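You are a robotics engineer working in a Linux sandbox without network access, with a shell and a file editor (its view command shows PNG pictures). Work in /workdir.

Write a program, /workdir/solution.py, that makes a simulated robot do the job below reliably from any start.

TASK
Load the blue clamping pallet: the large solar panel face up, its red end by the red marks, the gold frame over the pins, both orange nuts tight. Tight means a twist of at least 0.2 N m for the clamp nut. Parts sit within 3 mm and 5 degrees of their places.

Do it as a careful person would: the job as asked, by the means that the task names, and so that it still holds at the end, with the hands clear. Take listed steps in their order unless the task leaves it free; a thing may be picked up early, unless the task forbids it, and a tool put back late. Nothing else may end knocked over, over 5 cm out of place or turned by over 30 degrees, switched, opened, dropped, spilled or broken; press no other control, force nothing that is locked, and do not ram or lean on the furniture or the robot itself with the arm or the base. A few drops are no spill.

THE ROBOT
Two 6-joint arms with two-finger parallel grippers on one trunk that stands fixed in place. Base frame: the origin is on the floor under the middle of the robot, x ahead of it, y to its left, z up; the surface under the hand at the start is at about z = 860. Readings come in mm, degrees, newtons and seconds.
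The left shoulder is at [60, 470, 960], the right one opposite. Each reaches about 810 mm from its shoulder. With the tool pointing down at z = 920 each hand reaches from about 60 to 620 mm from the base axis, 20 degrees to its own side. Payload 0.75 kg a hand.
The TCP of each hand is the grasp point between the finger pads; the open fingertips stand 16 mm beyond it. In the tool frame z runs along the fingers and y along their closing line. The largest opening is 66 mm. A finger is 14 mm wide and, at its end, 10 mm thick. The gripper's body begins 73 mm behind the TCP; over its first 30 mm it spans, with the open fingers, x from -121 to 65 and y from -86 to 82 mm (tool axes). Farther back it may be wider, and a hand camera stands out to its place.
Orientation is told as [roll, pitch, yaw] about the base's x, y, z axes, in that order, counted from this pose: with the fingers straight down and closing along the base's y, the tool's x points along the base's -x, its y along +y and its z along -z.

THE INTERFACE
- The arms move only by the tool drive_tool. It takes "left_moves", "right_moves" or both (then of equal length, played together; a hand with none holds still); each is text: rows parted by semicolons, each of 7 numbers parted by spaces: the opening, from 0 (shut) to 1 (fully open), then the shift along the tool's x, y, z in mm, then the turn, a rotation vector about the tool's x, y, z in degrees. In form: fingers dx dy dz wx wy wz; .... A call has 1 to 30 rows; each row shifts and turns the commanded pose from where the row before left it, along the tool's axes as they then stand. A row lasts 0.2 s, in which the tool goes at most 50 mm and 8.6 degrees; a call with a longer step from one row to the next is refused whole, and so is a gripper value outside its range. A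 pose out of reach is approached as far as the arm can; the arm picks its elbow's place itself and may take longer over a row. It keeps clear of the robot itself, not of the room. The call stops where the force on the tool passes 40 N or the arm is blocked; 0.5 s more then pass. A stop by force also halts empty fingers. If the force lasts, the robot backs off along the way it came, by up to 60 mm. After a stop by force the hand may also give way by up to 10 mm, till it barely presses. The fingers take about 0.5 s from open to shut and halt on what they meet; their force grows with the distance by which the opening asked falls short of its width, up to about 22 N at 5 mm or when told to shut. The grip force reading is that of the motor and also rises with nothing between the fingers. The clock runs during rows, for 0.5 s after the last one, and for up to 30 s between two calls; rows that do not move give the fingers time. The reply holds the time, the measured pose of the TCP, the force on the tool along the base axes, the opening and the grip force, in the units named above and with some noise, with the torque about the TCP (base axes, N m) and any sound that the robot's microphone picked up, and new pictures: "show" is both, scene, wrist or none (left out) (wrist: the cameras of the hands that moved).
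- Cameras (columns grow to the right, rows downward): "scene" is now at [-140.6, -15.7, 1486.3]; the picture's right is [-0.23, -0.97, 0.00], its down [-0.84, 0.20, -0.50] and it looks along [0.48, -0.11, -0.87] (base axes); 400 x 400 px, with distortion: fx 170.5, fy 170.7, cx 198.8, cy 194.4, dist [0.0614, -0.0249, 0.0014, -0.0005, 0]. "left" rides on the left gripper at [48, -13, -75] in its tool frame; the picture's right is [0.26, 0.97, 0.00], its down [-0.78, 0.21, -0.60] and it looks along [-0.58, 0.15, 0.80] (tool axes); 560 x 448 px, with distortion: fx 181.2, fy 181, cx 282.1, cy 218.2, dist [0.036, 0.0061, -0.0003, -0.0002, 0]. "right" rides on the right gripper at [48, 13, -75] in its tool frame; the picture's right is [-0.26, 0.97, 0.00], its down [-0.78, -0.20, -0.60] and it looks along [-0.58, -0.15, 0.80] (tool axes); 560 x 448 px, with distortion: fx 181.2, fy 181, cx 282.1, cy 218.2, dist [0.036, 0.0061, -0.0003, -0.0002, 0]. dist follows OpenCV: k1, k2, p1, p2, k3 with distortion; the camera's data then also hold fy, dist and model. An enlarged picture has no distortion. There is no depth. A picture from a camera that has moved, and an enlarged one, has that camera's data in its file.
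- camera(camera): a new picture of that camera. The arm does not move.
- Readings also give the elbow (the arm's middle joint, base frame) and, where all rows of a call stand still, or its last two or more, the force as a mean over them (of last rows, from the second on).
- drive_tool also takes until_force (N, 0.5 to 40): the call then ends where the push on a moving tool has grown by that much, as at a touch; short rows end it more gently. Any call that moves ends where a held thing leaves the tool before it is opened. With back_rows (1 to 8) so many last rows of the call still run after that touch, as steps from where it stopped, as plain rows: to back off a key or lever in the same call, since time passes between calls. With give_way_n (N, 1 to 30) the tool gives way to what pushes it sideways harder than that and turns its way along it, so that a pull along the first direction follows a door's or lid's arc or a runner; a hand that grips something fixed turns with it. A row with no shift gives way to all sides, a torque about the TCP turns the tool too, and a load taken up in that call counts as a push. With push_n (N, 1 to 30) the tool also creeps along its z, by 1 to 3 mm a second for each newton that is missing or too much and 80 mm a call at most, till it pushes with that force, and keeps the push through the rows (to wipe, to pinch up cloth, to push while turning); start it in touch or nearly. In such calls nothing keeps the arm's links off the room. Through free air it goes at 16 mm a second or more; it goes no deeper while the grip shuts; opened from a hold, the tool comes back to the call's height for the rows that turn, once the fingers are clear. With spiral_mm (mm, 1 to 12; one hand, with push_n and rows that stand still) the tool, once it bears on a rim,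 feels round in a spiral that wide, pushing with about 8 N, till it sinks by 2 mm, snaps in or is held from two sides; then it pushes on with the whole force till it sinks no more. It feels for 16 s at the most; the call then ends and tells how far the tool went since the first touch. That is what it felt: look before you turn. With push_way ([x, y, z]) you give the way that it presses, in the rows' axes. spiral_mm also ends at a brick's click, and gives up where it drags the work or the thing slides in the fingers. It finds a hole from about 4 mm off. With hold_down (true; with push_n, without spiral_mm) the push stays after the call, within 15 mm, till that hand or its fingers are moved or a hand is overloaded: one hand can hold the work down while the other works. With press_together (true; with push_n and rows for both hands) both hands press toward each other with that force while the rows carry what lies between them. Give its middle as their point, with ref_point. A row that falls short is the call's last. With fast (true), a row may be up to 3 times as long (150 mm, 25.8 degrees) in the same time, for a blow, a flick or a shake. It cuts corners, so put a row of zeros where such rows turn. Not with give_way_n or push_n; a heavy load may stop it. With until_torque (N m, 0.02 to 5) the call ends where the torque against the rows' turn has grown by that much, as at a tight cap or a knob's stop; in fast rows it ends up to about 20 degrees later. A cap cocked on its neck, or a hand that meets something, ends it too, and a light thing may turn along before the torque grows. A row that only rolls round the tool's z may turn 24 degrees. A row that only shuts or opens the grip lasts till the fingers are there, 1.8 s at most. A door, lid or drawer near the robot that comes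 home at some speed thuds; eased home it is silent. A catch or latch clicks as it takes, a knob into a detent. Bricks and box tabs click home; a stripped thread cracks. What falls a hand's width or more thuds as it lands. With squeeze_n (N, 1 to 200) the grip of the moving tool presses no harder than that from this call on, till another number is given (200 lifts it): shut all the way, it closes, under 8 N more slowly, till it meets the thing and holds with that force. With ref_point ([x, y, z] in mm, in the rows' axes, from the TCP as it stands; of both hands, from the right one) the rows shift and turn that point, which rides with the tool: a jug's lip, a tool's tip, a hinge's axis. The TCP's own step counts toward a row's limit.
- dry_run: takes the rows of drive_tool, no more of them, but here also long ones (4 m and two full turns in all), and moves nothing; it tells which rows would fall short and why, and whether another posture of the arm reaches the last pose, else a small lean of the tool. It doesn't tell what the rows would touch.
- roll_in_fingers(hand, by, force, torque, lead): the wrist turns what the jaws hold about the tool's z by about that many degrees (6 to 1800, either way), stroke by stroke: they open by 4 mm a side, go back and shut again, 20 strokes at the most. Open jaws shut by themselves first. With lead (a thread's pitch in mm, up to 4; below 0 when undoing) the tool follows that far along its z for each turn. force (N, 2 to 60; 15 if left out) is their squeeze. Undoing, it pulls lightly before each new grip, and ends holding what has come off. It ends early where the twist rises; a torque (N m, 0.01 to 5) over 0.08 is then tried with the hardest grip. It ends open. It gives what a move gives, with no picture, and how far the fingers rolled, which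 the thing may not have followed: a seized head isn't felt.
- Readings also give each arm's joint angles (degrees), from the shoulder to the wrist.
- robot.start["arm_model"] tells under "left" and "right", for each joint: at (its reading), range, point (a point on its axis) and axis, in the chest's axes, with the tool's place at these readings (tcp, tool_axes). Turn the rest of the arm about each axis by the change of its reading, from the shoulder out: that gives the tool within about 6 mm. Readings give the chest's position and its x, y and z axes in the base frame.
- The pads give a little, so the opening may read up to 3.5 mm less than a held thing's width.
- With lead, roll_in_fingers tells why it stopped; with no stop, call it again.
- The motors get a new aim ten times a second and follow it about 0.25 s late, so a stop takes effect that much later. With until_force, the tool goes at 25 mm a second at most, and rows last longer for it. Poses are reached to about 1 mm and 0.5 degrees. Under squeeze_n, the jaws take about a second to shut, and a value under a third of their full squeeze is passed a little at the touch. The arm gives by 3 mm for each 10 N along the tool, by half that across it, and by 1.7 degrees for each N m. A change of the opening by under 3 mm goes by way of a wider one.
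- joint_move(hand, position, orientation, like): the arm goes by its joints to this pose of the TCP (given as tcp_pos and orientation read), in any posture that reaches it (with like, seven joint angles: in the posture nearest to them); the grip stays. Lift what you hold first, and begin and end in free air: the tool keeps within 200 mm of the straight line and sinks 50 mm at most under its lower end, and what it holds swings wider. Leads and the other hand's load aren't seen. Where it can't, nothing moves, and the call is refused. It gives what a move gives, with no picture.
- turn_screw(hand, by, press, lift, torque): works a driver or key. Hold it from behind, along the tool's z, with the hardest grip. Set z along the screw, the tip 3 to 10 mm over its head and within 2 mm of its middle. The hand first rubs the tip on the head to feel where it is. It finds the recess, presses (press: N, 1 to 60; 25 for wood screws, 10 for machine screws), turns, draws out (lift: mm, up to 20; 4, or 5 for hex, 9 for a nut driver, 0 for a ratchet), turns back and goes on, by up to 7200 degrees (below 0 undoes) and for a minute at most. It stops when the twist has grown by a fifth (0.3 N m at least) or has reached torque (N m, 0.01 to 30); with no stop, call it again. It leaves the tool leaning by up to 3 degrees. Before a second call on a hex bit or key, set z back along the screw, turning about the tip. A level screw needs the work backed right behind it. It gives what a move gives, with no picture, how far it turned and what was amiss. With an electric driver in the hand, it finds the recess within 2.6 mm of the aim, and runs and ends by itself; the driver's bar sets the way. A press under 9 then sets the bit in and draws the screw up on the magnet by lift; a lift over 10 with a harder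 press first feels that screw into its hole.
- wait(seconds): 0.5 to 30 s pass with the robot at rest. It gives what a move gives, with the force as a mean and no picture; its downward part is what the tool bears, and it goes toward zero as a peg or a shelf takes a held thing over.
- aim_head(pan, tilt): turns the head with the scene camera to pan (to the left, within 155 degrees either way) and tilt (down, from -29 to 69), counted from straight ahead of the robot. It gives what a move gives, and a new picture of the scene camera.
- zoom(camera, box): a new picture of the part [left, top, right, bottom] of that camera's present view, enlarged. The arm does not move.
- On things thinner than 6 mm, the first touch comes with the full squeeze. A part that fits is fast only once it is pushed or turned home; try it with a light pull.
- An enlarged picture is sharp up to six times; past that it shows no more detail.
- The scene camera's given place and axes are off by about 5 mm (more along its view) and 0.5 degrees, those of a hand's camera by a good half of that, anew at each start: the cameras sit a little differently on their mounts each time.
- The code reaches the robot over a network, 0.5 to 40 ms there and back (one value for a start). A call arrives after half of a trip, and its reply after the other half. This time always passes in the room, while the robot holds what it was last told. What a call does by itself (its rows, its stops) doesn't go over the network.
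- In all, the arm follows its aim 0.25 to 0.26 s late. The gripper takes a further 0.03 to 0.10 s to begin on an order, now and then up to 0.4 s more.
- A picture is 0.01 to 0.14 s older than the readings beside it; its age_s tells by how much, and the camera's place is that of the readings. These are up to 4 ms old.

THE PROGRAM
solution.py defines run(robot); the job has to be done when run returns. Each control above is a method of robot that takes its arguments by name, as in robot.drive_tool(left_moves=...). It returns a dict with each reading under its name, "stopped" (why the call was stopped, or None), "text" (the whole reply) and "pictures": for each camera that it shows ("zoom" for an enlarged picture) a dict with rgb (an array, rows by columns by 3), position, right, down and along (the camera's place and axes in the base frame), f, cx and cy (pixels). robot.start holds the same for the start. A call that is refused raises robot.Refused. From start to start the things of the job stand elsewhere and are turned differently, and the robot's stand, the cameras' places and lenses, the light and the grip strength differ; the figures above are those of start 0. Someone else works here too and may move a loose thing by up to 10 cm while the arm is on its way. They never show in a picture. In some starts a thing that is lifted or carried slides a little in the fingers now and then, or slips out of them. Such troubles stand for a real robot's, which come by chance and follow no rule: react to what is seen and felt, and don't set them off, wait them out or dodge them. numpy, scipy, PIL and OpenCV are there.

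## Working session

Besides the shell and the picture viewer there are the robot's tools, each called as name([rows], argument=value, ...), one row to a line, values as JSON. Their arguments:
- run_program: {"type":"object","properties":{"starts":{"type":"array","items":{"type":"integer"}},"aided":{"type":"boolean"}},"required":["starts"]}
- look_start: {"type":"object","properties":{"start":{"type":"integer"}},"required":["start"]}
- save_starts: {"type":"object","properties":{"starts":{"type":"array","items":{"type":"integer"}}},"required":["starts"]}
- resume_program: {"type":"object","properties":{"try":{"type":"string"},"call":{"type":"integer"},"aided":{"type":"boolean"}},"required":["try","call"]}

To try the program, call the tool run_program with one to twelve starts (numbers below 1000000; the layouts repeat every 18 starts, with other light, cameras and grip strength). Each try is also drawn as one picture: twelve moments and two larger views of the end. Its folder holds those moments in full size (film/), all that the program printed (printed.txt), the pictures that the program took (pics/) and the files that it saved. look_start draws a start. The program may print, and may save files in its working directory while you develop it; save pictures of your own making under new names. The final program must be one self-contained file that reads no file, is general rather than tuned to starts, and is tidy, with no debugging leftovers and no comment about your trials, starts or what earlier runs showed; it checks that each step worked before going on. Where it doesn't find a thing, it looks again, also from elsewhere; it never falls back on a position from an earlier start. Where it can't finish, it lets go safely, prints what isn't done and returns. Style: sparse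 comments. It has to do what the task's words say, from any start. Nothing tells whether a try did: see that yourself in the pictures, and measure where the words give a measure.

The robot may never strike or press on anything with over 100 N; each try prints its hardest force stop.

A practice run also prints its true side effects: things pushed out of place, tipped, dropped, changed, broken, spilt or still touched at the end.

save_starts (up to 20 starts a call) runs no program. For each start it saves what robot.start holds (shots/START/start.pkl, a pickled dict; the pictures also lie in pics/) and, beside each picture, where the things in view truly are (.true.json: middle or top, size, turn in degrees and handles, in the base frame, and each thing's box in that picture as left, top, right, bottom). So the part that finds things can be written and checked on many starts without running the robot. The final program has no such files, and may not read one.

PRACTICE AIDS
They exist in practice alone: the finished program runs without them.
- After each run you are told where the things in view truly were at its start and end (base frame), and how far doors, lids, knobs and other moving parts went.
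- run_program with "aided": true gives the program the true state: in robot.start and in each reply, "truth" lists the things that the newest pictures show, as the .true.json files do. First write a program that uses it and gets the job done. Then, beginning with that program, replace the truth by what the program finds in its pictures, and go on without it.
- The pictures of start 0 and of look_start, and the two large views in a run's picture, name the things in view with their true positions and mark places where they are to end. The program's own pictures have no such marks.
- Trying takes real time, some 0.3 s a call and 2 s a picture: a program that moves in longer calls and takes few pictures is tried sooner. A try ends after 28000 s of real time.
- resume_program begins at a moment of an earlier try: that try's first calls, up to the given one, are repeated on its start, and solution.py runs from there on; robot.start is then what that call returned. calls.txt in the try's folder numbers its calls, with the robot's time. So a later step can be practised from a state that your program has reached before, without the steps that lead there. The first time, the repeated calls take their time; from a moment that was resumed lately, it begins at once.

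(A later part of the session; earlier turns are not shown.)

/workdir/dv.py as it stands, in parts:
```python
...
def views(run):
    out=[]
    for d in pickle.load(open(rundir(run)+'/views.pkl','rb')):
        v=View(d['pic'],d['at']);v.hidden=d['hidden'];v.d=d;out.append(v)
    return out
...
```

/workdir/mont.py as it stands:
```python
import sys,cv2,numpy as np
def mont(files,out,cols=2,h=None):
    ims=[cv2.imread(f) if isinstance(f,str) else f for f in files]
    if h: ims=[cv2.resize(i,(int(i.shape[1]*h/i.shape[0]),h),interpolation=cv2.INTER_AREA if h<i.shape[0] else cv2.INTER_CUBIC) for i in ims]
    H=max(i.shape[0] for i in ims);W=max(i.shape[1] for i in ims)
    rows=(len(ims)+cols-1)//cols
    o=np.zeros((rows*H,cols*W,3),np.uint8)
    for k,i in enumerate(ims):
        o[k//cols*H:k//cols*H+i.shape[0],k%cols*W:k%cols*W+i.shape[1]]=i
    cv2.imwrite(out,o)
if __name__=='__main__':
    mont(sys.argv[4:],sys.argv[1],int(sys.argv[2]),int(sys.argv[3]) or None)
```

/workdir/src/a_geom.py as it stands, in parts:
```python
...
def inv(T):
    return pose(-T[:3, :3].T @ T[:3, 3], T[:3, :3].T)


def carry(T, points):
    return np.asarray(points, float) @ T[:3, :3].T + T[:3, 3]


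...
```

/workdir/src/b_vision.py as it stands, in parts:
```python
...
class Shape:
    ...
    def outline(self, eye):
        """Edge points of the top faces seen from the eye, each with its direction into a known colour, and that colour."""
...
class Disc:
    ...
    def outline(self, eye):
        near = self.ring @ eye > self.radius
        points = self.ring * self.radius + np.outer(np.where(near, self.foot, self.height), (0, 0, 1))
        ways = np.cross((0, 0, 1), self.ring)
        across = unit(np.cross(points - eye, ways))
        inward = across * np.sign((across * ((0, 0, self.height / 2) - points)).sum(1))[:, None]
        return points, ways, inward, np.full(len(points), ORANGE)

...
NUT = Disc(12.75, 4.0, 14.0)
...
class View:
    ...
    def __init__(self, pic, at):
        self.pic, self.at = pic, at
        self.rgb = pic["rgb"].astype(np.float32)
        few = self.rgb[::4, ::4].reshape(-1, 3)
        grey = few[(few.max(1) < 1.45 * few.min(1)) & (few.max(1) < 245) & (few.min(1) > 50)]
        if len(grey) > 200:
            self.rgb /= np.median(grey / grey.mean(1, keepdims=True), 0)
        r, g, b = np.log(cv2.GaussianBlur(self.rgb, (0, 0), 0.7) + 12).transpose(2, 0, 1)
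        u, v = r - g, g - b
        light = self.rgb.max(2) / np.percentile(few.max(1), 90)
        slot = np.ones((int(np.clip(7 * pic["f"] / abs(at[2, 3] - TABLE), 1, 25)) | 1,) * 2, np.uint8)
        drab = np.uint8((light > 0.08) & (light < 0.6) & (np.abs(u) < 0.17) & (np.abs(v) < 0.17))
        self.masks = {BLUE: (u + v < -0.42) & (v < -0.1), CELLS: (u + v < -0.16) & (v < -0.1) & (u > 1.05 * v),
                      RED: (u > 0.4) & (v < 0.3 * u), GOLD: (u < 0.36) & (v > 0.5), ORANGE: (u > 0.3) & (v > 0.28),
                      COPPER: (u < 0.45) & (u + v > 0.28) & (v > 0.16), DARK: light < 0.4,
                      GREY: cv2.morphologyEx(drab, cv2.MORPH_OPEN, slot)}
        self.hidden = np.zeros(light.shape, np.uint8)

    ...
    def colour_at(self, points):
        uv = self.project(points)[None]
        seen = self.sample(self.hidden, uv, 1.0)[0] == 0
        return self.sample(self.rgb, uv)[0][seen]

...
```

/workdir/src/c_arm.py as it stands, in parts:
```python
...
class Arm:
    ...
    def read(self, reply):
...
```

```bash
cd /workdir && sed -n 420,540p src/d_3_job.py; cat src/c_arm.py
```

```text
            stalls += stalled
            if stalls == len(ENOUGH_TORQUE):
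                break
        raise Trouble("the nut does not come tight")

    # -------- the order of the work

    def pending(self):
        """The parts that are still to be loaded, in their order."""
        bench = self.bench
        if all(nut.down for nut in bench.nuts):
            nuts = sorted(bench.nuts, key=lambda nut: self.plan.loading(nut).min())
        else:
            nuts = sorted(bench.nuts, key=lambda nut: (nut.down, nut.seat is None, np.linalg.norm(nut.T[:2, 3] - bench.pallet.T[:2, 3])))
        return [part for part in (bench.panel, bench.frame, *nuts) if not part.done]

    def load(self, part, hand, k):
        """The part's next step, with this hand and grip."""
        if part.down:
            self.tighten(part, hand, k)
            return
        self.take(part, hand, k)
        if part.seat is not None:
            self.screw(part)
        else:
            self.lift()
            {"panel": self.place_panel, "frame": self.place_frame, "nut": self.place_nut}[part.name](part)

    def prepare(self, part, later):
        """Move the pallet or the part, so that one grip reaches both the part and its seat."""
        move = self.plan.next_move(part, later)
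        if move:
            self.shift(*move)
        elif part.seat is None:
            self.slide(part)
        else:
            raise Trouble("the pallet cannot be brought within reach")

    def bring_home(self):
        """Slide the pallet back toward where it stood. Tells whether it is as near as it can be brought."""
        def away(poses):
            turned = wrap(np.degrees(np.arctan2(poses[..., 1, 0], poses[..., 0, 0])) - self.home[2])
            return np.hypot(np.linalg.norm(poses[..., :2, 3] - self.home[:2], axis=-1), 1.5 * turned)

        pallet = self.bench.pallet
        if away(pallet.T) < 32:
            return True
        best, hand, k, goal = self.plan.best_move(pallet, lambda poses: 5 * away(poses))
        if hand is None or away(flats(goal)) > away(pallet.T) - 10:
            return True
        self.shift(pallet, hand, k, goal)
        return False

    def advance(self):
        """Do the next piece of the job. Tells whether any was left."""
        bench = self.bench
        if not self.surveyed:
            self.survey()
        parts = self.pending()
        if not parts:
            return not self.bring_home()
        part = parts[0]
        if part.seat is None and not self.inspected:
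            self.inspect(part)
        cost = self.plan.loading(part)
        if cost.min() < BARRED:
            hand, k = np.unravel_index(cost.argmin(), cost.shape)
            self.load(part, list(SIDE)[hand], part.seating[k])
        else:
            self.prepare(part, parts[1:])
        return True

    def hands_off(self):
        """Open the fingers and take the hands aside, the working one first."""
        for arm in sorted(self.arms.values(), key=lambda arm: arm is not self.arm):
            arm.held = None
            if not arm.parked:
                for step in (arm.bear, lambda: arm.fingers(max(arm.width + 9, 38)), arm.rise, arm.park):
                    with contextlib.suppress(Trouble, arm.robot.Refused):
                        step()
        self.arm = None

    def let_go(self):
        """After a trouble: lay down what the hand carries, and take the hands away."""
        arm = self.arm
        self.surveyed = False
        with contextlib.suppress(Trouble):
            if arm and arm.held and arm.held.seat is None and (arm.at @ arm.held_at)[2, 3] > TABLE + 5:
                self.check_grip(arm.held)
                self.lay_down()
        self.hands_off()


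def run(robot):
    job = Job(robot)
    bench, troubles = job.bench, []
    job.calibrate()
    for _ in range(40):
        try:
            if len(troubles) > 11 or not job.advance():
                break
        except (Trouble, robot.Refused) as trouble:
            note("TROUBLE", trouble)  # dev
            troubles.append(trouble)
            job.let_go()
    job.hands_off()
    left = [part.name for part in (bench.panel, bench.frame, *bench.nuts) if not part.done]
    if left:
        print("Not done: %s. Last trouble: %s." % (", ".join(left), troubles[-1] if troubles else "too many moves"))
    else:
        print("The pallet is loaded and both nuts are tight.")


# ---------------------------------------------------------------- the arms

UPPER_ARM, FOREARM, HAND = np.hypot(60, 300), 300.0, 200.0
FLANGE = np.array([[0, 0, 1.0], [0, 1, 0], [-1, 0, 0]])
EASY_STRETCH, FULL_STRETCH = 578.0, 597.0
CLEAR, CLEAR_OF_CONTROLS = TABLE + 56, TABLE + 98


def shoulder(hand):
    return np.array([60.0, 470 * SIDE[hand], 960])


def forward(hand, q):
    upper = turn((0, 0, q[0])) @ turn((0, q[1], 0))
    fore = upper @ turn((0, q[2], 0))
    last = fore @ Rotation.from_euler("XYX", q[3:], degrees=True).as_matrix()
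    return pose(shoulder(hand) + upper @ (60, 0, 300) + fore @ (FOREARM, 0, 0) + last @ (HAND, 0, 0), last @ FLANGE)


def wrist_place(hand, T):
    return T[..., :3, 3] - HAND * T[..., :3, 2] - shoulder(hand)


def arm_slopes(wrist):
    """How steeply the upper arm and the forearm rise, in radians."""
    d = np.minimum(np.linalg.norm(wrist, axis=-1), UPPER_ARM + FOREARM - 3)
    rise = np.arctan2(wrist[..., 2], np.linalg.norm(wrist[..., :2], axis=-1))
    return (rise + np.arccos((UPPER_ARM ** 2 + d ** 2 - FOREARM ** 2) / (2 * UPPER_ARM * d)),
            rise - np.arccos((FOREARM ** 2 + d ** 2 - UPPER_ARM ** 2) / (2 * FOREARM * d)))


def joints_for(hand, T):
    x, y, _ = wrist_place(hand, T)
    upper, fore = arm_slopes(wrist_place(hand, T))
    swing, lift, pitch = np.degrees([np.arctan2(y, x), np.arctan2(300, 60) - upper, -fore])
    wrist = (turn((0, 0, swing)) @ turn((0, pitch, 0))).T @ T[:3, :3] @ FLANGE.T
    return np.r_[swing, lift, pitch - lift, Rotation.from_matrix(wrist).as_euler("XYX", degrees=True)]


def heading(hand, T):
    """The tool's yaw as (direction of the arm, twist of the wrist against it)."""
    wrist = wrist_place(hand, T)
    swing = np.degrees(np.arctan2(wrist[..., 1], wrist[..., 0]))
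    yaw = np.degrees(np.arctan2(-T[..., 1, 0] - T[..., 0, 1], T[..., 1, 1] - T[..., 0, 0]))
    return swing, wrap(yaw - swing)


def overreach(hand, T):
    """How far tool poses lie beyond the arm's easy range; below zero within it. The wrist must stay bent."""
    wrist, along = wrist_place(hand, T), T[..., :3, 2]
    out, stretch = unit(wrist[..., :2]), np.linalg.norm(wrist, axis=-1)
    forward_lean, side_lean = (out * along[..., :2]).sum(-1), out[..., 0] * along[..., 1] - out[..., 1] * along[..., 0]
    slope = arm_slopes(wrist)[1]
    bend = forward_lean * np.sin(slope) - along[..., 2] * np.cos(slope) + 0.8 * np.abs(side_lean)
    return np.max([stretch - EASY_STRETCH, 2 * (np.abs(heading(hand, T)[1]) - 160), -200 * (forward_lean + 0.42), 200 * (0.3 - bend)], 0)


def within_reach(hand, T):
    wrist = wrist_place(hand, T)
    over = excess(np.linalg.norm(wrist[:2]), np.sqrt(FULL_STRETCH ** 2 - wrist[2] ** 2))
    return shifted(T, np.r_[-over * unit(wrist[:2]), 0])


def softness(hand, q):
    """How far each joint's command must lead it: against gravity, and either way against friction."""
    reach = np.linalg.norm(carry(forward(hand, q), (0, 0, -30))[:2] - shoulder(hand)[:2])
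    return np.array([0, -0.003 * reach, -0.3, 0, 0, 0]), np.array([0.12, 0.0018 * reach, 0.35, 0.12, 0.2, 0.12])


def upright(x, y, z, yaw):
    return pose((x, y, z), turn((0, 0, yaw)) @ DOWN)


def raised(T, by):
    return shifted(T, (0, 0, by))


class Arm:
    """One arm. `at` is where the tool really is; `aim` is the commanded pose, in the motors' own reckoning."""

    def __init__(self, robot, hand):
        self.robot, self.hand = robot, hand
        self.offsets = np.zeros(6)
        self.doubt = np.diag(np.square([0.3, 1.0, 1.0, 2.0, 2.0, 3.0]))
        self.mount = nominal_mount(hand)
        self.opening = 1.0
        self.held = self.held_at = None
        self.parked = False
        self.controls = np.inf
        self.trim = np.zeros(6)
        self.idle_torques = [0.05] * 3
        self.reset(robot.start[hand + "_tcp_pos"], 0)

    def reset(self, position, yaw):
        """Go by the joints to an upright pose in the usual posture; the commanded pose is then known."""
        like = self.robot.start[self.hand + "_joint angles"]
        self.read(self.robot.joint_move(hand=self.hand, position=list(position), orientation=[0, 0, yaw], like=like))
        self.aim = upright(*position, yaw)

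    def read(self, reply):
        s = -SIDE[self.hand]
        self.joints = np.array(reply[self.hand + "_joint angles"])[[0, 1, 3, 4, 5, 6]] * (s, 1, 1, s, 1, s) - (0, 0, 90, 0, 0, 0)
        self.at = forward(self.hand, self.joints + self.offsets)
        self.width = reply[self.hand + "_width"]
        self.force = np.array(reply[self.hand + "_ft_force"])
        self.torque = reply[self.hand + "_wrist_torque"][2]
        self.reply = reply

    def sighting(self, T):
        """Where a thing that is now seen at T lies, as a function of the joint offsets."""
        joints, seen = self.joints, inv(self.at) @ T
        return lambda offsets: forward(self.hand, joints + offsets) @ seen

    def correct(self, miss, noise):
        """Change the joint offsets so that miss(offsets) comes nearer to zero, unless it is too large to believe."""
        now = miss(self.offsets)
        slope = np.stack([(miss(self.offsets + 0.01 * e) - now) / 0.01 for e in np.eye(6)], 1)
        self.doubt += np.eye(6) * 0.03 ** 2
        trust = np.linalg.inv(slope @ self.doubt @ slope.T + np.diag(np.square(noise)))
        if now @ trust @ now < 60:
            gain = self.doubt @ slope.T @ trust
            self.offsets = self.offsets - gain @ now
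            self.doubt = self.doubt - gain @ slope @ self.doubt
            self.read(self.reply)

    def level(self, T):
        """Correct the joint offsets by a thing seen at T that lies flat on the table."""
        lies = self.sighting(T)
        self.correct(lambda offsets: np.r_[lies(offsets)[2, 3] - TABLE, np.degrees(lies(offsets)[:2, 2])], (0.6, 0.4, 0.4))
        return lies(self.offsets)

    def send(self, aims, **options):
        """Command these poses one after the other."""
        self.parked = False
        for k in range(0, len(aims), 30):
            rows = []
            for aim in aims[k:k + 30]:
                rows.append(" ".join("%.3f" % v for v in (self.opening, *untwist(inv(self.aim) @ aim))))
                self.aim = aim
            self.read(self.robot.drive_tool(**{self.hand + "_moves": ";".join(rows)}, **options))
            if self.reply["stopped"]:
                note("stopped", self.hand, self.reply["stopped"], self.at[:3, 3], self.force)  # dev
                self.aim = forward(self.hand, self.joints)
                raise Trouble("the %s arm was stopped: %s" % (self.hand, self.reply["stopped"]))
            if np.linalg.norm(forward(self.hand, self.joints)[:3, 3] - self.aim[:3, 3]) > 50:
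                raise Trouble("the %s arm does not follow" % self.hand)

    def go(self, aims, step=40):
        self.send([aim for start, end in zip([self.aim, *aims], aims) for aim in self.way(start, end, step, 8.4)])

    def way(self, start, end, step, angle):
        spin = sum(heading(self.hand, end)) - sum(heading(self.hand, start))
        lean = rotvec((turn((0, 0, spin)) @ start[:3, :3]).T @ end[:3, :3])
        shift = end[:3, 3] - start[:3, 3]
        n = int(max(np.linalg.norm(shift) / step, (abs(spin) + np.linalg.norm(lean)) / angle)) + 1
        return [within_reach(self.hand, pose(start[:3, 3] + shift * t, turn((0, 0, spin * t)) @ start[:3, :3] @ turn(lean * t)))
                for t in np.arange(1, n + 1) / n]

    def joints_at(self, T):
        return joints_for(self.hand, within_reach(self.hand, T)) - self.offsets

    def aim_for(self, q, motion):
        """The command that brings the joints to q when they get there by this motion."""
        sag, play = softness(self.hand, q)
        return forward(self.hand, q + sag + self.trim + play * np.clip(wrap(motion) / 0.15, -1, 1))

    def move(self, *stops, step=25):
        path = [T for start, end in zip([self.at, *stops], stops) for T in self.way(start, end, step, min(7.0, step / 2))]
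        joints = np.array([self.joints, *map(self.joints_at, path)])
        self.trim = np.zeros(6)
        self.go([self.aim_for(q, motion) for q, motion in zip(joints[1:], np.diff(joints, axis=0))])

    def above(self, T, level=None):
        """The pose, raised till the fingers and what they hold are over this level, or clear of all that stands there."""
        points = corners((-7, 7, -43, 43, TIP, TIP))
        if self.held:
            points = np.vstack([points, carry(self.held_at, self.held.shape.corners)])
        points = carry(T, points)
        level = level or (CLEAR_OF_CONTROLS if points[:, 0].max() > self.controls else CLEAR)
        return raised(T, excess(level, points[:, 2].min()))

    def rise(self):
        self.move(self.above(self.at), step=12)

    def hover(self, T):
        self.move(self.above(self.at), self.above(T), step=15 if self.held else 25)

    def nudge(self, target, free=False):
        """A short move that also makes up for what the last one fell short; in free air that is a lasting error."""
        sag, play = softness(self.hand, self.joints)
        aimed = joints_for(self.hand, self.aim)
        lead = wrap(aimed - self.joints) - sag
        self.trim = np.clip(self.trim, lead - play, lead + play)
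        if free:
            self.aim, self.trim = forward(self.hand, aimed - self.trim), np.zeros(6)
        q = self.joints_at(target)
        self.go([self.aim_for(q, q - self.joints)], 10)

    def lack(self, target):
        return np.r_[target[:3, 3] - self.at[:3, 3], rotvec(target[:3, :3] @ self.at[:3, :3].T)]

    def lower(self, target, above=0.0, feel=0.0):
        """Come down in steps to `above` the target, keeping over it. Tells whether something was touched,
        which is expected only in the last `feel` mm."""
        friction = 4.0
        for _ in range(45):
            lack = self.lack(target)
            height, aside = -lack[2] - above, np.linalg.norm(lack[:2])
            note("   low", lack, self.force, self.trim) if LOUD else 0  # dev
            if self.force[2] > friction + (4.5 if height < feel else 12):
                return True
            if height < 0.6:
                return False
            drop = float(np.clip(height / 3, 1.3, 9)) * (0.4 if aside > 1 + height / 5 else 1)
            before = self.at[2, 3]
            self.nudge(raised(target, above + height - drop), height > feel and self.force[2] < friction + 2)
            if before - self.at[2, 3] > 0.7 * drop:
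                friction = np.clip(self.force[2], friction, friction + 1)
        return True

    def bear(self, depth=0.0):
        """Let the tool float where it is, or bear down by a command so many mm deeper."""
        self.trim = np.zeros(6)
        self.go([raised(self.aim_for(self.joints, np.zeros(6)), -depth)], 10)

    def roll(self, by, sink=0.0):
        n = int(abs(by) / 21) + 1
        self.send([self.aim @ flat(0, 0, sink * k / n, by * k / n) for k in range(1, n + 1)])

    def fingers(self, width):
        self.opening = float(np.clip(width / OPENING, 0, 1))
        self.go([self.aim] * 3)

    def park(self):
        if not self.parked:
            self.opening, position, yaw = 1.0, (300, 440 * SIDE[self.hand], 1080), -20 * SIDE[self.hand]
            try:
                self.move(raised(self.at, excess(TABLE + 110, self.at[2, 3])), upright(*position, yaw))
            except Trouble:
                self.reset(position, yaw)
            self.parked = True

    def view(self, points=None):
        """The hand camera's picture with the fingers masked; with points, enlarged round them."""
        if points is None:
            pic = self.robot.camera(camera=self.hand)["pictures"][self.hand]
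        else:
            whole = self.robot.start["pictures"][self.hand]
            box = box_round(whole, project(whole, carry(inv(self.at @ self.mount), points)), 3.5)
            pic = self.robot.zoom(camera=self.hand, box=box)["pictures"]["zoom"]
        fingers = [carry(self.at, finger_points(hull, side, self.width)) for side in (1, -1) for hull in FINGER_HULLS]
        view = View(pic, self.at @ self.mount).without(fingers)
        VIEWS.append(dict(pic=pic, at=view.at, tool=self.at, hidden=view.hidden, w=self.width, h=self.hand, fits=[]))  # dev
        return view

    def find_camera(self):
        """Where the camera sits on the hand, from its picture of the open fingertips. Tells how well they showed."""
        pic = self.robot.zoom(camera=self.hand, box=[170, 120, 390, 295])["pictures"]["zoom"]
        view, tips = View(pic, nominal_mount(self.hand)), FingerTips(self.width)
        fit = max((Fit([view], tips, pose((x, y, 0)), (4, 4, 4, 0.2, 0.2, 0.2), (25, 12, 6, 3, 3))
                   for x in (-8, -4, 0, 4, 8) for y in (-5, 0, 5)), key=lambda f: f.count)
        note("camera", self.hand, (inv(fit.T) @ view.at)[:3, 3], fit.share)  # dev
        return fit.share, inv(fit.T) @ view.at


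def box_round(pic, uv, most):
    size = np.array(pic["rgb"].shape[1::-1])
    low, high = np.clip(uv.min(0), 0, size), np.clip(uv.max(0), 0, size)
    span = size * np.clip(((high - low + 12) / size).max(), 1 / most, 1)
    corner = np.clip((low + high - span) / 2, 0, size - span)
    return [int(round(v)) for v in (*corner, *(corner + span))]
```

```bash
cd /workdir && cat src/d_2_plan.py src/a_geom.py; cat build.sh lg.sh show.py; python3 show.py 042_start27 67 68 69 70
```

```text
# ---------------------------------------------------------------- choosing grips and moves

BARRED = 1000.0
SPARE = 12.0
BRACES = np.array([flat(0, 0, 0, flip) @ grip_pose(0, 4, 4, 0, 52, 0) for flip in (0, -20, 20, -36, 36)])
BODY = np.array([(x, y * side, -73.0) for x, y in ((-121, 30), (-38, 86), (32, 86), (65, 28)) for side in (1, -1)])


def bar(over):
    return np.where(over > 0, BARRED + 10 * over, 0)


class Planner:
    """Costs come as arrays over (..., hand, grip); BARRED or more means that it cannot be done."""

    def __init__(self, bench):
        self.bench = bench

    def strain(self, tools, spare=0.0):
        """The cost of tool poses, by the arm's reach and by the room under the gripper's body."""
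        body = carry_all(tools, BODY)
        floor = TABLE + np.interp(body[..., 0] - self.bench.front, (270, 280, 310, 320), (38, 66, 66, 88))
        overs = [np.maximum(overreach(hand, tools) + spare, 2 * (floor - body[..., 2]).max(-1)) for hand in SIDE]
        return np.stack([bar(over) + 0.2 * excess(over, -25) for over in overs], -2)

    def taking(self, part):
        """The cost of gripping a part where it lies, with the things round it in the fingers' way."""
        lowest = carry(part.T, part.shape.corners)[:, 2].min() - TABLE
        tools = raised(part.T, -lowest if lowest < 2.5 else 0) @ part.grips
        across = np.linspace(part.width / 2 + 2, part.opening / 2 + 10, 6)
        tips = carry_all(tools, np.array([(x, y, TIP) for x in (-7, 0, 7) for y in (*across, *-across)]))
        others = [p for p in self.bench.parts if p.T is not None and p is not part and (p.seat is None or part is not self.bench.pallet)]
        rise = np.max([TABLE - tips[..., 2]] + [p.depth(tips) for p in others], (0, 2))
        return self.strain(tools) + bar(rise - part.slack) + 4 * np.clip(rise, -2, 3) + 8 + 60 * np.abs(tools[:, 2, 1]) + part.costs

    def bracing(self, nut, poses, spare=0.0):
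        """The cost of steadying the pallet against a nut's twist; the hand must come from its own side."""
        tools = poses[..., None, :, :] @ braces(nut)
        across = np.stack([-SIDE[hand] * tools[..., 1, 2] for hand in SIDE], -2)
        return self.strain(tools, spare) + bar(100 * (0.5 - across)) - 20 * (across - 0.8) + (0, 5, 5, 14, 14)

    def seating(self, part, pallet, grips):
        """The cost of holding a part in its seat, with the pallet where it is or at supposed poses."""
        poses, spare = (self.bench.pallet.T, 0) if pallet is None else (pallet, SPARE)
        if part.down:
            tools = (poses @ part.seat)[..., None, :, :] @ part.grips[grips]
            facing = np.sign(part.seat[0, 3]) * part.grips[grips, 0, 0]
            return self.strain(tools, spare) + bar(facing - 0.1) + self.bracing(part, poses, spare).min(-1, keepdims=True)[..., ::-1, :]
        if part in self.bench.nuts:
            tools = [(poses @ seat)[..., None, :, :] @ part.grips[part.seating] for seat in self.bench.open_seats(part)]
            return sum(self.strain(each, spare).min(-1, keepdims=True) for each in tools)
        return self.strain((poses @ part.seats[0])[..., None, :, :] @ part.grips[grips], spare)

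    def loading(self, part, pallet=None, lies=None):
        """The cost of bringing a part to its seat with one of its seating grips; `lies` are supposed poses of it."""
        if lies is not None:
            grips = part.seating[np.abs(part.grips[part.seating, 2, 1]) < 0.01]
            return self.strain(lies[:, None] @ part.grips[grips], SPARE) + part.costs[grips] + self.seating(part, None, grips)
        if part.seat is not None and pallet is not None:
            return self.seating(part, pallet, part.seating)
        take = self.taking(part)[:, part.seating]
        few = np.arange(len(part.seating)) if pallet is None else np.unique(take.argsort()[:, :30])
        return take[:, few] + self.seating(part, pallet, part.seating[few])

    def gap(self, part, places, *ignored):
        """The free room round a part at these places."""
        bench, poses = self.bench, flats(places.reshape(-1, 3))
        middle = np.abs(poses[:, 0, 3] - bench.front - BENCH_DEPTH / 2)
        along, across = (np.abs(poses[:, :2, :2]) @ part.half).T
        gap = np.minimum(BENCH_DEPTH / 2 + 8 - middle - along, poses[:, 1, 3] - across - bench.right)
        for other in bench.loose(part, *ignored):
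            near = np.linalg.norm(poses[:, :2, 3] - other.T[:2, 3], axis=1) < np.hypot(*part.half) + np.hypot(*other.half) + 40
            if near.any():
                gap[near] = np.minimum(gap[near], room(part.half, poses[near], other.footprint()))
        return gap.reshape(places.shape[:-1])

    def free_places(self, part, dragged=False, turning=True):
        """Places that the part can be brought to, each with a cost for its distance and its lack of room."""
        start, front = place_of(part.T), self.bench.front
        turns = [0] if part in self.bench.nuts or not turning else range(-105, 106, 15) if dragged else range(-180, 180, 20)
        xs, ys = np.arange(front + 25, front + BENCH_DEPTH, 10), np.arange(self.bench.right + 25, 400, 10)
        goals = np.array(list(itertools.product(xs, ys, start[2] + np.array(turns))))
        margin = 14 if dragged and turning else 18
        goals = goals[self.gap(part, goals) > margin]
        if dragged:
            under = [other for other in self.bench.loose(part) if room(part.half, part.T[None], other.footprint())[0] < -4]
            least = min(margin, self.gap(part, start, *under) - 2)
            for t in np.arange(1, 10) / 10:
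                goals = goals[self.gap(part, start + (goals - start) * t, *under) > least]
        gap = self.gap(part, goals)
        return goals, 0.03 * np.linalg.norm(goals - start, axis=1) + 0.3 * excess(40, gap) + 3 * excess(21, gap)

    def best_move(self, part, outlook):
        """The move of a part after which `outlook` of its pose is lowest: (cost, hand, grip, place)."""
        dragged = part.dragged and part.T[2, 3] < TABLE + 5
        goals, cost = self.free_places(part, dragged)
        taking = self.taking(part)
        tried = np.unique(taking.argsort()[:, :20])
        tools = flats(goals)[:, None] @ part.grips[tried]
        grips = taking[:, tried] + self.strain(tools, SPARE / 2)
        for k, hand in enumerate(SIDE):
            spin = sum(heading(hand, tools)) - sum(heading(hand, part.T @ part.grips[tried]))
            grips[:, k] += BARRED * (dragged & (np.abs(spin - goals[:, 2:] + yaw_of(part.T)) > 90))
        able = grips.min((1, 2), initial=np.inf) < BARRED
        if not able.any():
            return np.inf, None, None, None
        goals, grips = goals[able], grips[able]
        total = grips + (cost[able] + outlook(flats(goals)))[:, None, None]
        goal, hand, grip = np.unravel_index(np.where(grips < BARRED, total, np.inf).argmin(), total.shape)
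        return total[goal, hand, grip], list(SIDE)[hand], tried[grip], goals[goal]

    def next_move(self, part, later):
        """What to move so that a part can be loaded: (thing, hand, grip, place), or None where no grip helps."""
        pallet = self.bench.pallet

        def ahead(poses=None):
            return 0.02 * sum(cheapest(self.loading(other, poses)) for other in later)

        def part_move():
            return (*self.best_move(part, lambda poses: cheapest(self.loading(part, lies=poses)) + ahead()), part)

        def making_room(poses):
            totals, stands = np.full(len(poses), np.inf), pallet.T
            useful = np.flatnonzero(cheapest(self.seating(part, poses, part.seating)) < BARRED)
            for k in useful[::len(useful) // 25 + 1]:
                pallet.T = poses[k]
                totals[k] = part_move()[0]
            pallet.T = stands
            return totals

        moves = [(*self.best_move(pallet, lambda poses: cheapest(self.loading(part, poses)) + ahead(poses)), pallet)]
        if part.seat is None:
            moves.append(part_move())
            if min(move[0] for move in moves) >= BARRED:
                moves.append((*self.best_move(pallet, making_room), pallet))
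        cost, hand, grip, place, thing = min(moves, key=lambda move: move[0])
        note("PLAN", part.name, np.array([m[0] for m in moves]))  # dev
        nearer = cost < self.loading(part).min() + ahead() and (part.seat is not None or self.taking(part).min() < BARRED)
        return (thing, hand, grip, place) if cost < BARRED or nearer else None

    def best_place(self, part, hand, grip):
        """Where to lay down a part that this hand holds by this grip."""
        goals, cost = self.free_places(part)
        if not len(goals):
            raise Trouble("there is no room for the %s" % part.name)
        strain = self.strain(flats(goals)[:, None] @ grip, SPARE / 2)[:, list(SIDE).index(hand), 0]
        return goals[(cost + strain + 9 * strain * (strain >= BARRED) + cheapest(self.loading(part, lies=flats(goals)))).argmin()]

    def best_slide(self, part):
        """How to draw a part that no grip fits to the nearest place where one does: (hand, the tool's lean, way)."""
        goals, cost = self.free_places(part, dragged=True, turning=False)
        cost = 5 * cost + cheapest(self.strain(flats(goals)[:, None] @ part.grips, 2 * SPARE) + part.costs)
        ways = np.c_[goals[:, :2] - part.T[:2, 3], np.zeros(len(goals))]
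        options = []
        for (k, hand), lean in itertools.product(enumerate(SIDE), (0, 15, 25, 33)):
            tools = np.tile(touch_pose(part, hand, lean), (len(ways) + 1, 1, 1))
            tools[1:, :3, 3] += ways
            strain = self.strain(tools, SPARE / 2)[k]
            options += [(total, hand, lean, way) for total, way in zip(cost + strain[0] + strain[1:] + lean / 2, ways)
                        if total < BARRED and np.linalg.norm(way) > 10]
        if not options:
            raise Trouble("the %s cannot be brought to the pallet" % part.name)
        return min(options, key=lambda option: option[0])[1:]


def braces(nut):
    """Tool poses on the pallet that straddle the other nut and lean well away from this one."""
    return flat(-nut.seat[0, 3], 0, FRAME_TOP, 0 if nut.seat[0, 3] > 0 else 180) @ BRACES


def touch_pose(part, hand, lean):
    """The shut fingertips on the middle of a part, pointing away from the shoulder."""
    x, y, z = carry(part.T, (0, 0, part.middle))
    return flat(x, y, z, np.degrees(np.arctan2(y - shoulder(hand)[1], x - shoulder(hand)[0]))) @ grip_pose(0, 0, 0, 0, lean, 0)


def cheapest(cost):
    return cost.min((-2, -1))
"""Load the clamping pallet: solar panel, clamp frame, two nuts."""
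import contextlib
import copy
import itertools

import cv2
import numpy as np
from scipy.spatial.transform import Rotation

TABLE = 860.0
TIP = 16.0
OPENING = 66.0
SIDE = {"left": 1, "right": -1}
DOWN = np.diag([-1.0, 1.0, -1.0])


class Trouble(Exception):
    pass


# ---------------------------------------------------------------- geometry

def turn(vec):
    return Rotation.from_rotvec(vec, degrees=True).as_matrix()


def rotvec(R):
    return Rotation.from_matrix(R[:3, :3]).as_rotvec(degrees=True)


def pose(p=(0, 0, 0), R=None):
    T = np.eye(4)
    T[:3, 3] = p
    if R is not None:
        T[:3, :3] = R
    return T


def flat(x, y, z, yaw=0.0):
    return pose((x, y, z), turn((0, 0, yaw)))


def flats(places):
    """Poses on the table from an array of (x, y, yaw)."""
    T = np.tile(flat(0, 0, TABLE), places.shape[:-1] + (1, 1))
    cos, sin = np.cos(np.radians(places[..., 2])), np.sin(np.radians(places[..., 2]))
    T[..., 0, 0], T[..., 0, 1], T[..., 1, 0], T[..., 1, 1], T[..., :2, 3] = cos, -sin, sin, cos, places[..., :2]
    return T


def place_of(T):
    return np.r_[T[:2, 3], yaw_of(T)]


def twist(v):
    return pose(v[:3], turn(v[3:]))


def untwist(T):
    return np.r_[T[:3, 3], rotvec(T)]


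def inv(T):
    return pose(-T[:3, :3].T @ T[:3, 3], T[:3, :3].T)


def carry(T, points):
    return np.asarray(points, float) @ T[:3, :3].T + T[:3, 3]


def carry_all(poses, points):
    return points @ np.swapaxes(poses[..., :3, :3], -1, -2) + poses[..., None, :3, 3]


def shifted(T, by):
    return pose(T[:3, 3] + by, T[:3, :3])


def yaw_of(T):
    return np.degrees(np.arctan2(T[1, 0], T[0, 0]))


def tilt_of(T):
    return np.degrees(np.arccos(np.clip(T[2, 2], -1, 1)))


def wrap(angle):
    return (angle + 180) % 360 - 180


def excess(value, limit):
    return np.maximum(value - limit, 0)


def unit(v):
    return v / np.maximum(np.linalg.norm(v, axis=-1, keepdims=True), 1e-9)


def corners(box):
    return np.array(list(itertools.product(box[0:2], box[2:4], box[4:6])), float)

#!/bin/bash
cd /workdir
case "$1" in
final) cat src/a_geom.py src/b_vision.py src/c_arm.py src/d_*.py | grep -v '# dev$' > solution.py;;
exp) cat src/a_geom.py src/b_vision.py src/c_arm.py src/dev_note.py $(ls src/d_*.py 2>/dev/null) src/exp.py src/z_log.py > solution.py;;
*) cat src/a_geom.py src/b_vision.py src/c_arm.py src/dev_note.py src/d_*.py src/z_log.py > solution.py;;
esac
python3 -m py_compile solution.py
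#!/bin/bash
# lg.sh RUN [from to] : the log without fits; with a range, in full
d=$(ls -d /workdir/runs/$1* | head -1)
if [ -z "$2" ]; then grep -v "seek\|  fit\|twist\|regrip\|  down\|  shut\|  held\|camera" $d/log.txt | cut -c1-170
else awk -v a=$2 -v b=$3 '{n=substr($1,2)+0; if(n>=a&&n<=b) print}' $d/log.txt | sed 's/array//g; s/  */ /g' | cut -c1-190; fi
exec(open('/workdir/dv.py').read())
vs=views(sys.argv[1]);raw='raw' in sys.argv
ims=[]
for k in [int(a) for a in sys.argv[2:] if a!='raw']:
    v=vs[k];im=up(v.pic['rgb'][...,::-1] if raw else draw(v,[(eval(n),T,h) for n,T,h in v.d['fits']]))
    cv2.putText(im,str(k),(5,20),0,.7,(0,0,255),2);ims.append(im)
mont(ims,'/workdir/tmp/a.png',min(3,len(ims)) if len(ims)!=4 else 2)
```

View /workdir/tmp/a.png

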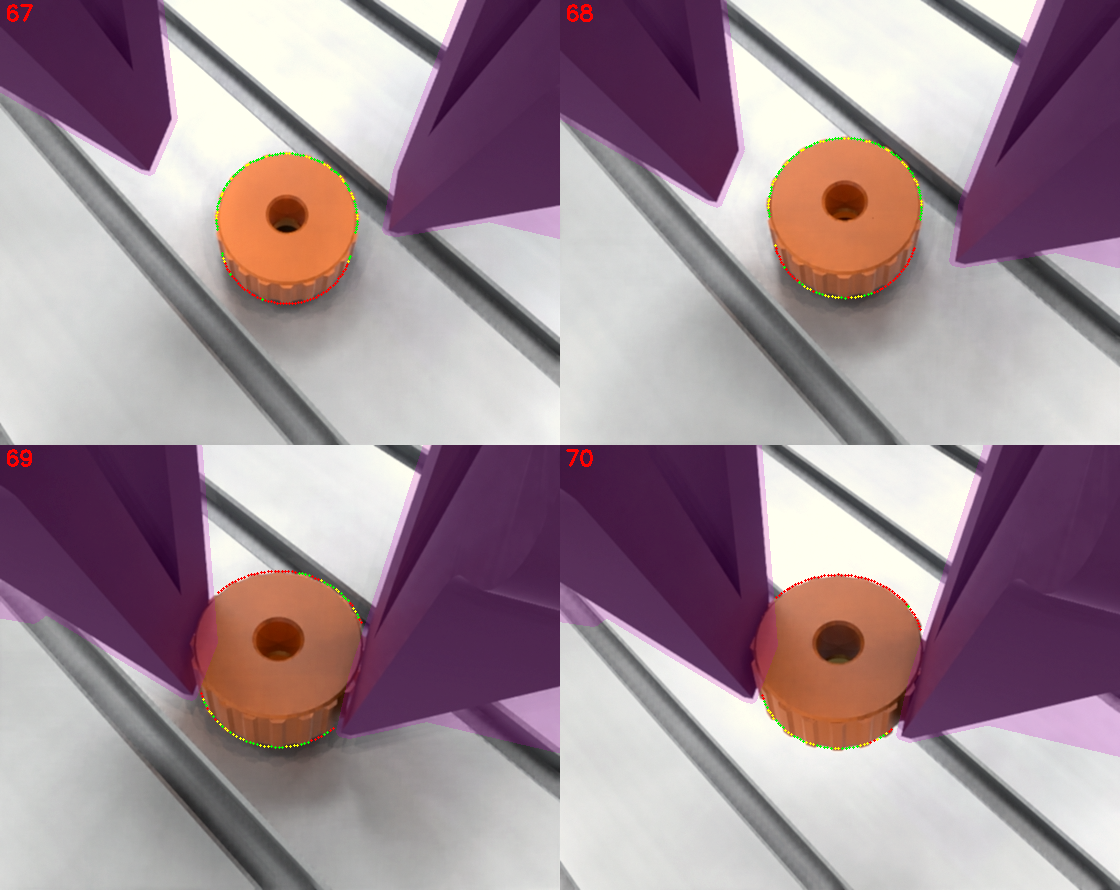

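```bash
cd /workdir && ./lg.sh 042_start27 280 300; cat dv.py; cat tr.py
```

```text
#284 fit nut 67 93 0.65 [489.74 445.68 -0.62 0. 0.09 0.07] [0.21 0.21 0.51 0.2 0.2 0.2 ]
#289 fit nut 68 104 0.72 [490.34 445.2 0.26 0. 0.09 0.07] [0.14 0.14 0.32 0.2 0.2 0.2 ]
#293 down [-0.21 -0.04 0.37 -0.03 0.22 0.11] [4.6 1. 4.5]
#295 shut 23.6 [-0.3 0.1 0.9] [-0.07 -0.05 1.13 -0.04 0.12 0.11]
#296 seek nut [(0.36, ([488.34, 441.2 , 0.26, 0. ]))]
#296 fit nut 69 55 0.57 [490.13 444.99 0.48 0. 0.09 0.07] [0.2 0.17 0.43 0.2 0.2 0.2 ]
#298 fit nut 70 38 0.38 [487.83 445.36 46.08 0.06 0.98 -0.08] [0.3 0.35 0.99 0.2 0.2 0.2 ]
#298 TROUBLE the nut is not where it was
#298 LAY [484. 394.99 0. 0.06 0. -0. ]
import pickle,json,sys,time,glob
for _f in ['a_geom','b_vision','c_arm','dev_note']+sorted(f.split('/')[-1][:-3] for f in glob.glob('/workdir/src/d_*.py')):
    exec(compile(open(f'/workdir/src/{_f}.py').read(),_f,'exec'))
from mont import mont
def draw(view,items,scale=1):
    im=np.clip(view.rgb[...,::-1],0,255).astype(np.uint8).copy()
    im[view.hidden>0]=(im[view.hidden>0]*.8+np.array([40,0,40])).astype(np.uint8)
    if scale!=1: im=cv2.resize(im,None,fx=scale,fy=scale,interpolation=cv2.INTER_CUBIC)
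    for shape,T,*hid in items:
        v=copy.copy(view)
        if hid: v.hidden=hid[0]
        p,uv,n,off=match_edges(v,shape,T,3)
        for q,o in zip(view.project(carry(T,p)),off):
            cv2.circle(im,tuple(int(round(v)) for v in (q+.5)*scale-.5),1,(0,255,0) if abs(o)<1.2 else (0,255,255) if np.isfinite(o) else (0,0,255),-1)
    return im
def rundir(run):
    g=glob.glob(f'/workdir/runs/{run}') or sorted(glob.glob(f'/workdir/runs/{run}*'));return g[0]
def views(run):
    out=[]
    for d in pickle.load(open(rundir(run)+'/views.pkl','rb')):
        v=View(d['pic'],d['at']);v.hidden=d['hidden'];v.d=d;out.append(v)
    return out
def calls(run): return pickle.load(open(rundir(run)+'/calls.pkl','rb'))
def up(im): return im[::-1,::-1].copy()
# regression of wrist fits: refit each stored fit from a disturbed pose; share and pose change
exec(open('dv.py').read())
def note(*a): pass
import os
rng=np.random.default_rng(0);b=Bench(None);names=sys.argv[1].split(',');out=[]
P={'PANEL':b.panel,'FRAME':b.frame,'NUT':b.nuts[0]}
for d in sorted(glob.glob('runs/039*')+glob.glob('runs/04*')):
    if not os.path.exists(d+'/views.pkl'): continue
    rows=[]
    for k,v in enumerate(views(d[5:])):
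        for n,T,h in v.d['fits']:
            if n not in names or len(rows)>13: continue
            v.hidden=h;part=P.get(n,b.pallet);part.shape=eval(n)
            g=T@twist(rng.normal(size=6)*(1,1,1,.7,.7,.7))
            f=b.fit(part,[v],[g])
            rows.append((k,)+((f.share,np.abs(untwist(inv(T)@f.T)).max()) if f else (0,99)))
    r=np.array(rows);print(d[5:],'share %.2f'%r[:,1].mean(),'odd',[(int(k),round(s,2),round(e,1)) for k,s,e in rows if e>1.5 or s<.6])
```

```bash
cd /workdir && cat > tmp/nc.py <<'E'
exec(open('/workdir/dv.py').read())
import os
allr=[]
for d in sorted(glob.glob('runs/039*')+glob.glob('runs/04*')):
    if not os.path.exists(d+'/views.pkl'): continue
    rows=[]
    for k,v in enumerate(views(d[5:])):
        for n,T,h in v.d['fits']:
            if n!='NUT': continue
            v.hidden=h
            p,w,inw,c=NUT.outline(carry(inv(T),v.at[:3,3]))
            col=v.colour_at(carry(T,p+0.7*inw)); 
            if len(col)<10: continue
            l=np.log(col+12);rows.append(np.c_[l[:,0]-l[:,1],l[:,1]-l[:,2]])
    if not rows: continue
    r=np.vstack(rows);allr.append(r)
    print(d[5:],len(rows),'u',np.percentile(r[:,0],[3,10,50,90]).round(2),'v',np.percentile(r[:,1],[3,10,50,90]).round(2),'v/u',np.percentile(r[:,1]/r[:,0],[3,10,50,90,97]).round(2))
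vs=views('042_start27')
for k in (67,69,70):
    v=vs[k];n,T,h=v.d['fits'][-1];v.hidden=h
    p,w,inw,c=NUT.outline(carry(inv(T),v.at[:3,3]))
    col=v.colour_at(carry(T,p+0.7*inw))[::10];l=np.log(col+12)
    print(k,np.c_[l[:,0]-l[:,1],l[:,1]-l[:,2]].round(2).tolist())
E
python3 tmp/nc.py
```

```text
039_start21 39 u [0.39 0.48 0.57 0.62] v [0.24 0.36 0.59 0.91] v/u [0.59 0.73 1.03 1.55 1.75]
039_start22 48 u [0.38 0.44 0.56 0.63] v [0.2  0.3  0.54 0.85] v/u [0.52 0.65 0.97 1.41 1.62]
039_start25 66 u [0.42 0.48 0.58 0.61] v [0.26 0.34 0.54 0.79] v/u [0.59 0.69 0.94 1.35 1.56]
039_start26 49 u [0.44 0.48 0.57 0.62] v [0.28 0.37 0.57 0.89] v/u [0.62 0.74 1.   1.47 1.65]
039_start33 24 u [0.38 0.44 0.56 0.62] v [0.21 0.27 0.55 0.81] v/u [0.55 0.62 0.96 1.36 1.52]
040_start18 95 u [0.44 0.5  0.58 0.62] v [0.27 0.36 0.58 0.91] v/u [0.61 0.71 1.   1.51 1.64]
040_start31 16 u [0.   0.4  0.57 0.62] v [0.   0.24 0.56 0.79] v/u [0.23 0.62 0.97 1.32 1.56]
040_start5 121 u [0.41 0.48 0.56 0.62] v [0.29 0.38 0.55 0.92] v/u [0.62 0.72 0.99 1.55 1.71]
041_start20 46 u [0.41 0.47 0.56 0.61] v [0.25 0.33 0.52 0.85] v/u [0.58 0.68 0.93 1.44 1.66]
041_start23 46 u [0.41 0.46 0.55 0.61] v [0.24 0.32 0.51 0.84] v/u [0.59 0.69 0.92 1.43 1.63]
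041_start31 37 u [0.41 0.47 0.58 0.62] v [0.25 0.32 0.57 0.84] v/u [0.59 0.68 0.97 1.39 1.6 ]
041_start36 55 u [0.36 0.46 0.57 0.62] v [0.18 0.31 0.54 0.89] v/u [0.52 0.66 0.95 1.51 1.69]
042_start27 52 u [0.41 0.47 0.56 0.63] v [0.23 0.29 0.49 0.83] v/u [0.54 0.62 0.88 1.35 1.53]
042_start31 51 u [0.43 0.49 0.58 0.62] v [0.27 0.36 0.57 0.88] v/u [0.62 0.72 0.98 1.47 1.65]
042_start34 49 u [0.42 0.48 0.58 0.63] v [0.25 0.34 0.57 0.89] v/u [0.57 0.69 0.97 1.46 1.66]
042_start37 48 u [0.39 0.48 0.56 0.63] v [0.21 0.31 0.53 0.88] v/u [0.52 0.64 0.93 1.46 1.66]
042_start40 43 u [0.37 0.44 0.55 0.62] v [0.21 0.31 0.51 0.9 ] v/u [0.53 0.66 0.93 1.49 1.67]
042_start44 56 u [0.38 0.44 0.55 0.61] v [0.2  0.29 0.48 0.74] v/u [0.53 0.62 0.88 1.28 1.57]
67 [[0.5299999713897705, 0.4399999976158142], [0.5299999713897705, 0.4300000071525574], [0.5, 0.38999998569488525], [0.5, 0.4099999964237213], [0.5199999809265137, 0.44999998807907104], [0.5199999809265137, 0.4699999988079071], [0.5, 0.38999998569488525], [0.38999998569488525, 0.20999999344348907], [0.4000000059604645, 0.20999999344348907], [0.44999998807907104, 0.25], [0.3400000035762787, 0.17000000178813934], [0.3400000035762787, 0.15000000596046448], [0.5699999928474426, 0.5400000214576721], [0.5400000214576721, 0.47999998927116394], [0.5299999713897705, 0.46000000834465027]]
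69 [[0.46000000834465027, 0.28999999165534973], [0.46000000834465027, 0.30000001192092896], [0.41999998688697815, 0.25999999046325684], [0.4300000071525574, 0.23000000417232513], [0.5299999713897705, 0.36000001430511475], [0.4300000071525574, 0.25999999046325684], [0.46000000834465027, 0.28999999165534973], [0.5099999904632568, 0.36000001430511475], [0.41999998688697815, 0.25], [0.38999998569488525, 0.18000000715255737], [0.46000000834465027, 0.27000001072883606]]
70 [[0.44999998807907104, 0.25999999046325684], [0.4399999976158142, 0.25], [0.4300000071525574, 0.23999999463558197], [0.4099999964237213, 0.23999999463558197], [0.4399999976158142, 0.23999999463558197], [0.44999998807907104, 0.3100000023841858], [0.5, 0.36000001430511475], [0.550000011920929, 0.4099999964237213], [0.4699999988079071, 0.2800000011920929], [0.33000001311302185, 0.12999999523162842], [0.44999998807907104, 0.25999999046325684]]
```

```bash
cd /workdir && python3 tr.py NUT > tmp/n0.txt; sed -i 's/ORANGE: (u > 0.3) & (v > 0.28)/ORANGE: (u > 0.3) \& (v > 0.38 * u)/' src/b_vision.py && grep -n "ORANGE: " src/b_vision.py && python3 tr.py NUT > tmp/n1.txt; paste -d'\n' tmp/n0.txt tmp/n1.txt | cut -c1-200; cat sa.py
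```

```text
138:                      RED: (u > 0.4) & (v < 0.3 * u), GOLD: (u < 0.36) & (v > 0.5), ORANGE: (u > 0.3) & (v > 0.38 * u),
# sa.py [RUN..]: all surveys of stored aided runs against the truth
exec(open('dv.py').read())
def note(*a): pass
import os
N={'pallet':'clamping pallet','frame':'clamp frame','panel':'large solar panel','nut':'clamp nut','board':'ribbed parts board'}
runs=sys.argv[1:] or [d[5:] for d in sorted(glob.glob('runs/039*')+glob.glob('runs/04*')) if os.path.exists(d+'/calls.pkl')]
for run in runs:
    c=calls(run);idx=[i for i,(n,k,r) in enumerate(c) if n=='aim_head'];last=None
    for i in idx:
        tr=[t for j in range(i,i+4) for t in c[j][2].get('truth',[])]
        pan=[t for t in tr if t['name']==N['panel']];pal=[t for t in tr if t['name']==N['pallet']]
        if not pan or not pal: continue
        if np.linalg.norm(np.subtract(pan[0]['centre'],pal[0]['centre']))<2.5: break
        if last is not None and np.linalg.norm(np.subtract(pan[0]['centre'],last))<3: continue
        last=pan[0]['centre']
        vs=[View(p,camera_pose(p)) for p in [c[j][2]['pictures']['zoom'] for j in range(i+1,i+4)]];b=Bench(None);m=b.survey(vs);out=[]
        for p in b.parts[:3]:
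            if p.T is not None:
                t=min([t for t in tr if t['name']==N[p.name]],key=lambda t:np.hypot(*(t['centre'][:2]-p.T[:2,3])))
                out.append('%s %s yaw %d tilt %d/%d'%(p.name,np.round(p.T[:3,3]-t['centre']+(0,0,{'pallet':18,'frame':4,'panel':1.5}[p.name])).astype(int),wrap(yaw_of(p.T)-t['yaw']+(180 if p.name=='panel' else 0)),tilt_of(p.T),t['tilt']))
        print(run,i,[p.name for p in m],' | '.join(out))Traceback (most recent call last):
  File "/workdir/tr.py", line 17, in <module>
    r=np.array(rows);print(d[5:],'share %.2f'%r[:,1].mean(),'odd',[(int(k),round(s,2),round(e,1)) for k,s,e in rows if e>1.5 or s<.6])
                                              ~^^^^^
IndexError: too many indices for array: array is 1-dimensional, but 2 were indexed
Traceback (most recent call last):
  File "/workdir/tr.py", line 17, in <module>
    r=np.array(rows);print(d[5:],'share %.2f'%r[:,1].mean(),'odd',[(int(k),round(s,2),round(e,1)) for k,s,e in rows if e>1.5 or s<.6])
                                              ~^^^^^
IndexError: too many indices for array: array is 1-dimensional, but 2 were indexed
```

```bash
cd /workdir && sed -i 's/^    r=np.array(rows);print/    if not rows: continue\n    r=np.array(rows);print/' tr.py && python3 tr.py NUT > tmp/n1.txt; sed -i 's/ORANGE: (u > 0.3) & (v > 0.38 \* u)/ORANGE: (u > 0.3) \& (v > 0.28)/' src/b_vision.py; python3 tr.py NUT > tmp/n0.txt; sed -i 's/ORANGE: (u > 0.3) & (v > 0.28)/ORANGE: (u > 0.3) \& (v > 0.38 * u)/' src/b_vision.py;  paste -d'\n' tmp/n0.txt tmp/n1.txt | cut -c1-160; ./build.sh
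```

```text
039_start21 share 0.82 odd [(77, 0.83, np.float64(1.5))]
039_start21 share 0.88 odd [(77, 0.83, np.float64(1.5))]
039_start22 share 0.63 odd [(41, 0.64, np.float64(2.0)), (42, 0.53, np.float64(4.4)), (43, 0.49, np.float64(1.0)), (44, 0, 99), (49, 0.62, np.float64(3.0)), (50
039_start22 share 0.72 odd [(41, 0.62, np.float64(2.1)), (42, 0.56, np.float64(4.3)), (43, 0.64, np.float64(4.1)), (44, 0.5, np.float64(0.9)), (49, 0.61, np.flo
039_start25 share 0.81 odd [(48, 0.85, np.float64(2.1)), (54, 0.75, np.float64(2.2))]
039_start25 share 0.85 odd [(48, 0.86, np.float64(2.1)), (54, 0.83, np.float64(2.2))]
039_start26 share 0.82 odd [(82, 0.83, np.float64(2.6))]
039_start26 share 0.85 odd [(82, 0.81, np.float64(2.6))]
039_start33 share 0.71 odd [(59, 0.49, np.float64(0.7)), (61, 0.58, np.float64(0.6)), (63, 0.57, np.float64(0.7)), (75, 0.81, np.float64(2.1))]
039_start33 share 0.83 odd [(75, 0.81, np.float64(2.1))]
040_start18 share 0.80 odd [(55, 0.82, np.float64(2.7))]
040_start18 share 0.88 odd [(55, 0.83, np.float64(2.7))]
040_start31 share 0.82 odd []
040_start31 share 0.83 odd []
040_start5 share 0.81 odd [(33, 0.78, np.float64(1.6)), (35, 0.85, np.float64(1.7)), (45, 0.73, np.float64(1.6))]
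040_start5 share 0.86 odd [(33, 0.9, np.float64(1.6)), (35, 0.93, np.float64(1.7)), (45, 0.81, np.float64(1.6))]
041_start20 share 0.82 odd []
041_start20 share 0.93 odd [(45, 0.98, np.float64(2.0)), (64, 0.99, np.float64(1.6))]
041_start23 share 0.78 odd [(44, 0.75, np.float64(1.6)), (45, 0.68, np.float64(1.7))]
041_start23 share 0.86 odd [(44, 0.94, np.float64(1.7)), (45, 0.89, np.float64(1.7))]
041_start31 share 0.83 odd []
041_start31 share 0.86 odd []
041_start36 share 0.78 odd [(54, 0.83, np.float64(1.7)), (67, 0.84, np.float64(1.9)), (74, 0, 99)]
041_start36 share 0.83 odd [(54, 1.0, np.float64(1.7)), (67, 0.86, np.float64(1.9)), (74, 0, 99)]
042_start27 share 0.78 odd [(53, 0.59, np.float64(1.3)), (57, 0.76, np.float64(2.2)), (63, 0.76, np.float64(1.5))]
042_start27 share 0.83 odd [(51, 0.58, np.float64(0.6)), (53, 0.5, np.float64(1.3)), (55, 0.6, np.float64(0.8)), (57, 0.71, np.float64(2.2)), (63, 0.8, np.float
042_start31 share 0.84 odd [(48, 0.87, np.float64(1.6)), (64, 0.85, np.float64(1.8))]
042_start31 share 0.86 odd [(48, 1.0, np.float64(1.6)), (64, 0.85, np.float64(1.8))]
042_start34 share 0.74 odd [(45, 0.8, np.float64(2.1)), (49, 0.87, np.float64(1.9))]
042_start34 share 0.81 odd [(45, 0.8, np.float64(2.1)), (49, 0.88, np.float64(1.9))]
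042_start37 share 0.74 odd [(103, 0.6, np.float64(6.4)), (105, 0.59, np.float64(0.6)), (106, 0.54, np.float64(1.2)), (109, 0.61, np.float64(1.6)), (111, 0.57, n
042_start37 share 0.81 odd [(109, 0.6, np.float64(1.6)), (111, 0.52, np.float64(1.1)), (113, 0.74, np.float64(1.5))]
042_start40 share 0.71 odd []
042_start40 share 0.80 odd []
042_start44 share 0.66 odd [(124, 0.74, np.float64(3.6)), (125, 0.55, np.float64(3.9)), (126, 0.5, np.float64(1.6)), (127, 0.63, np.float64(1.7)), (128, 0.49, n
042_start44 share 0.59 odd [(124, 0.73, np.float64(3.6)), (125, 0.56, np.float64(3.9)), (126, 0.5, np.float64(1.5)), (127, 0.63, np.float64(1.7)), (128, 0.47, n
```

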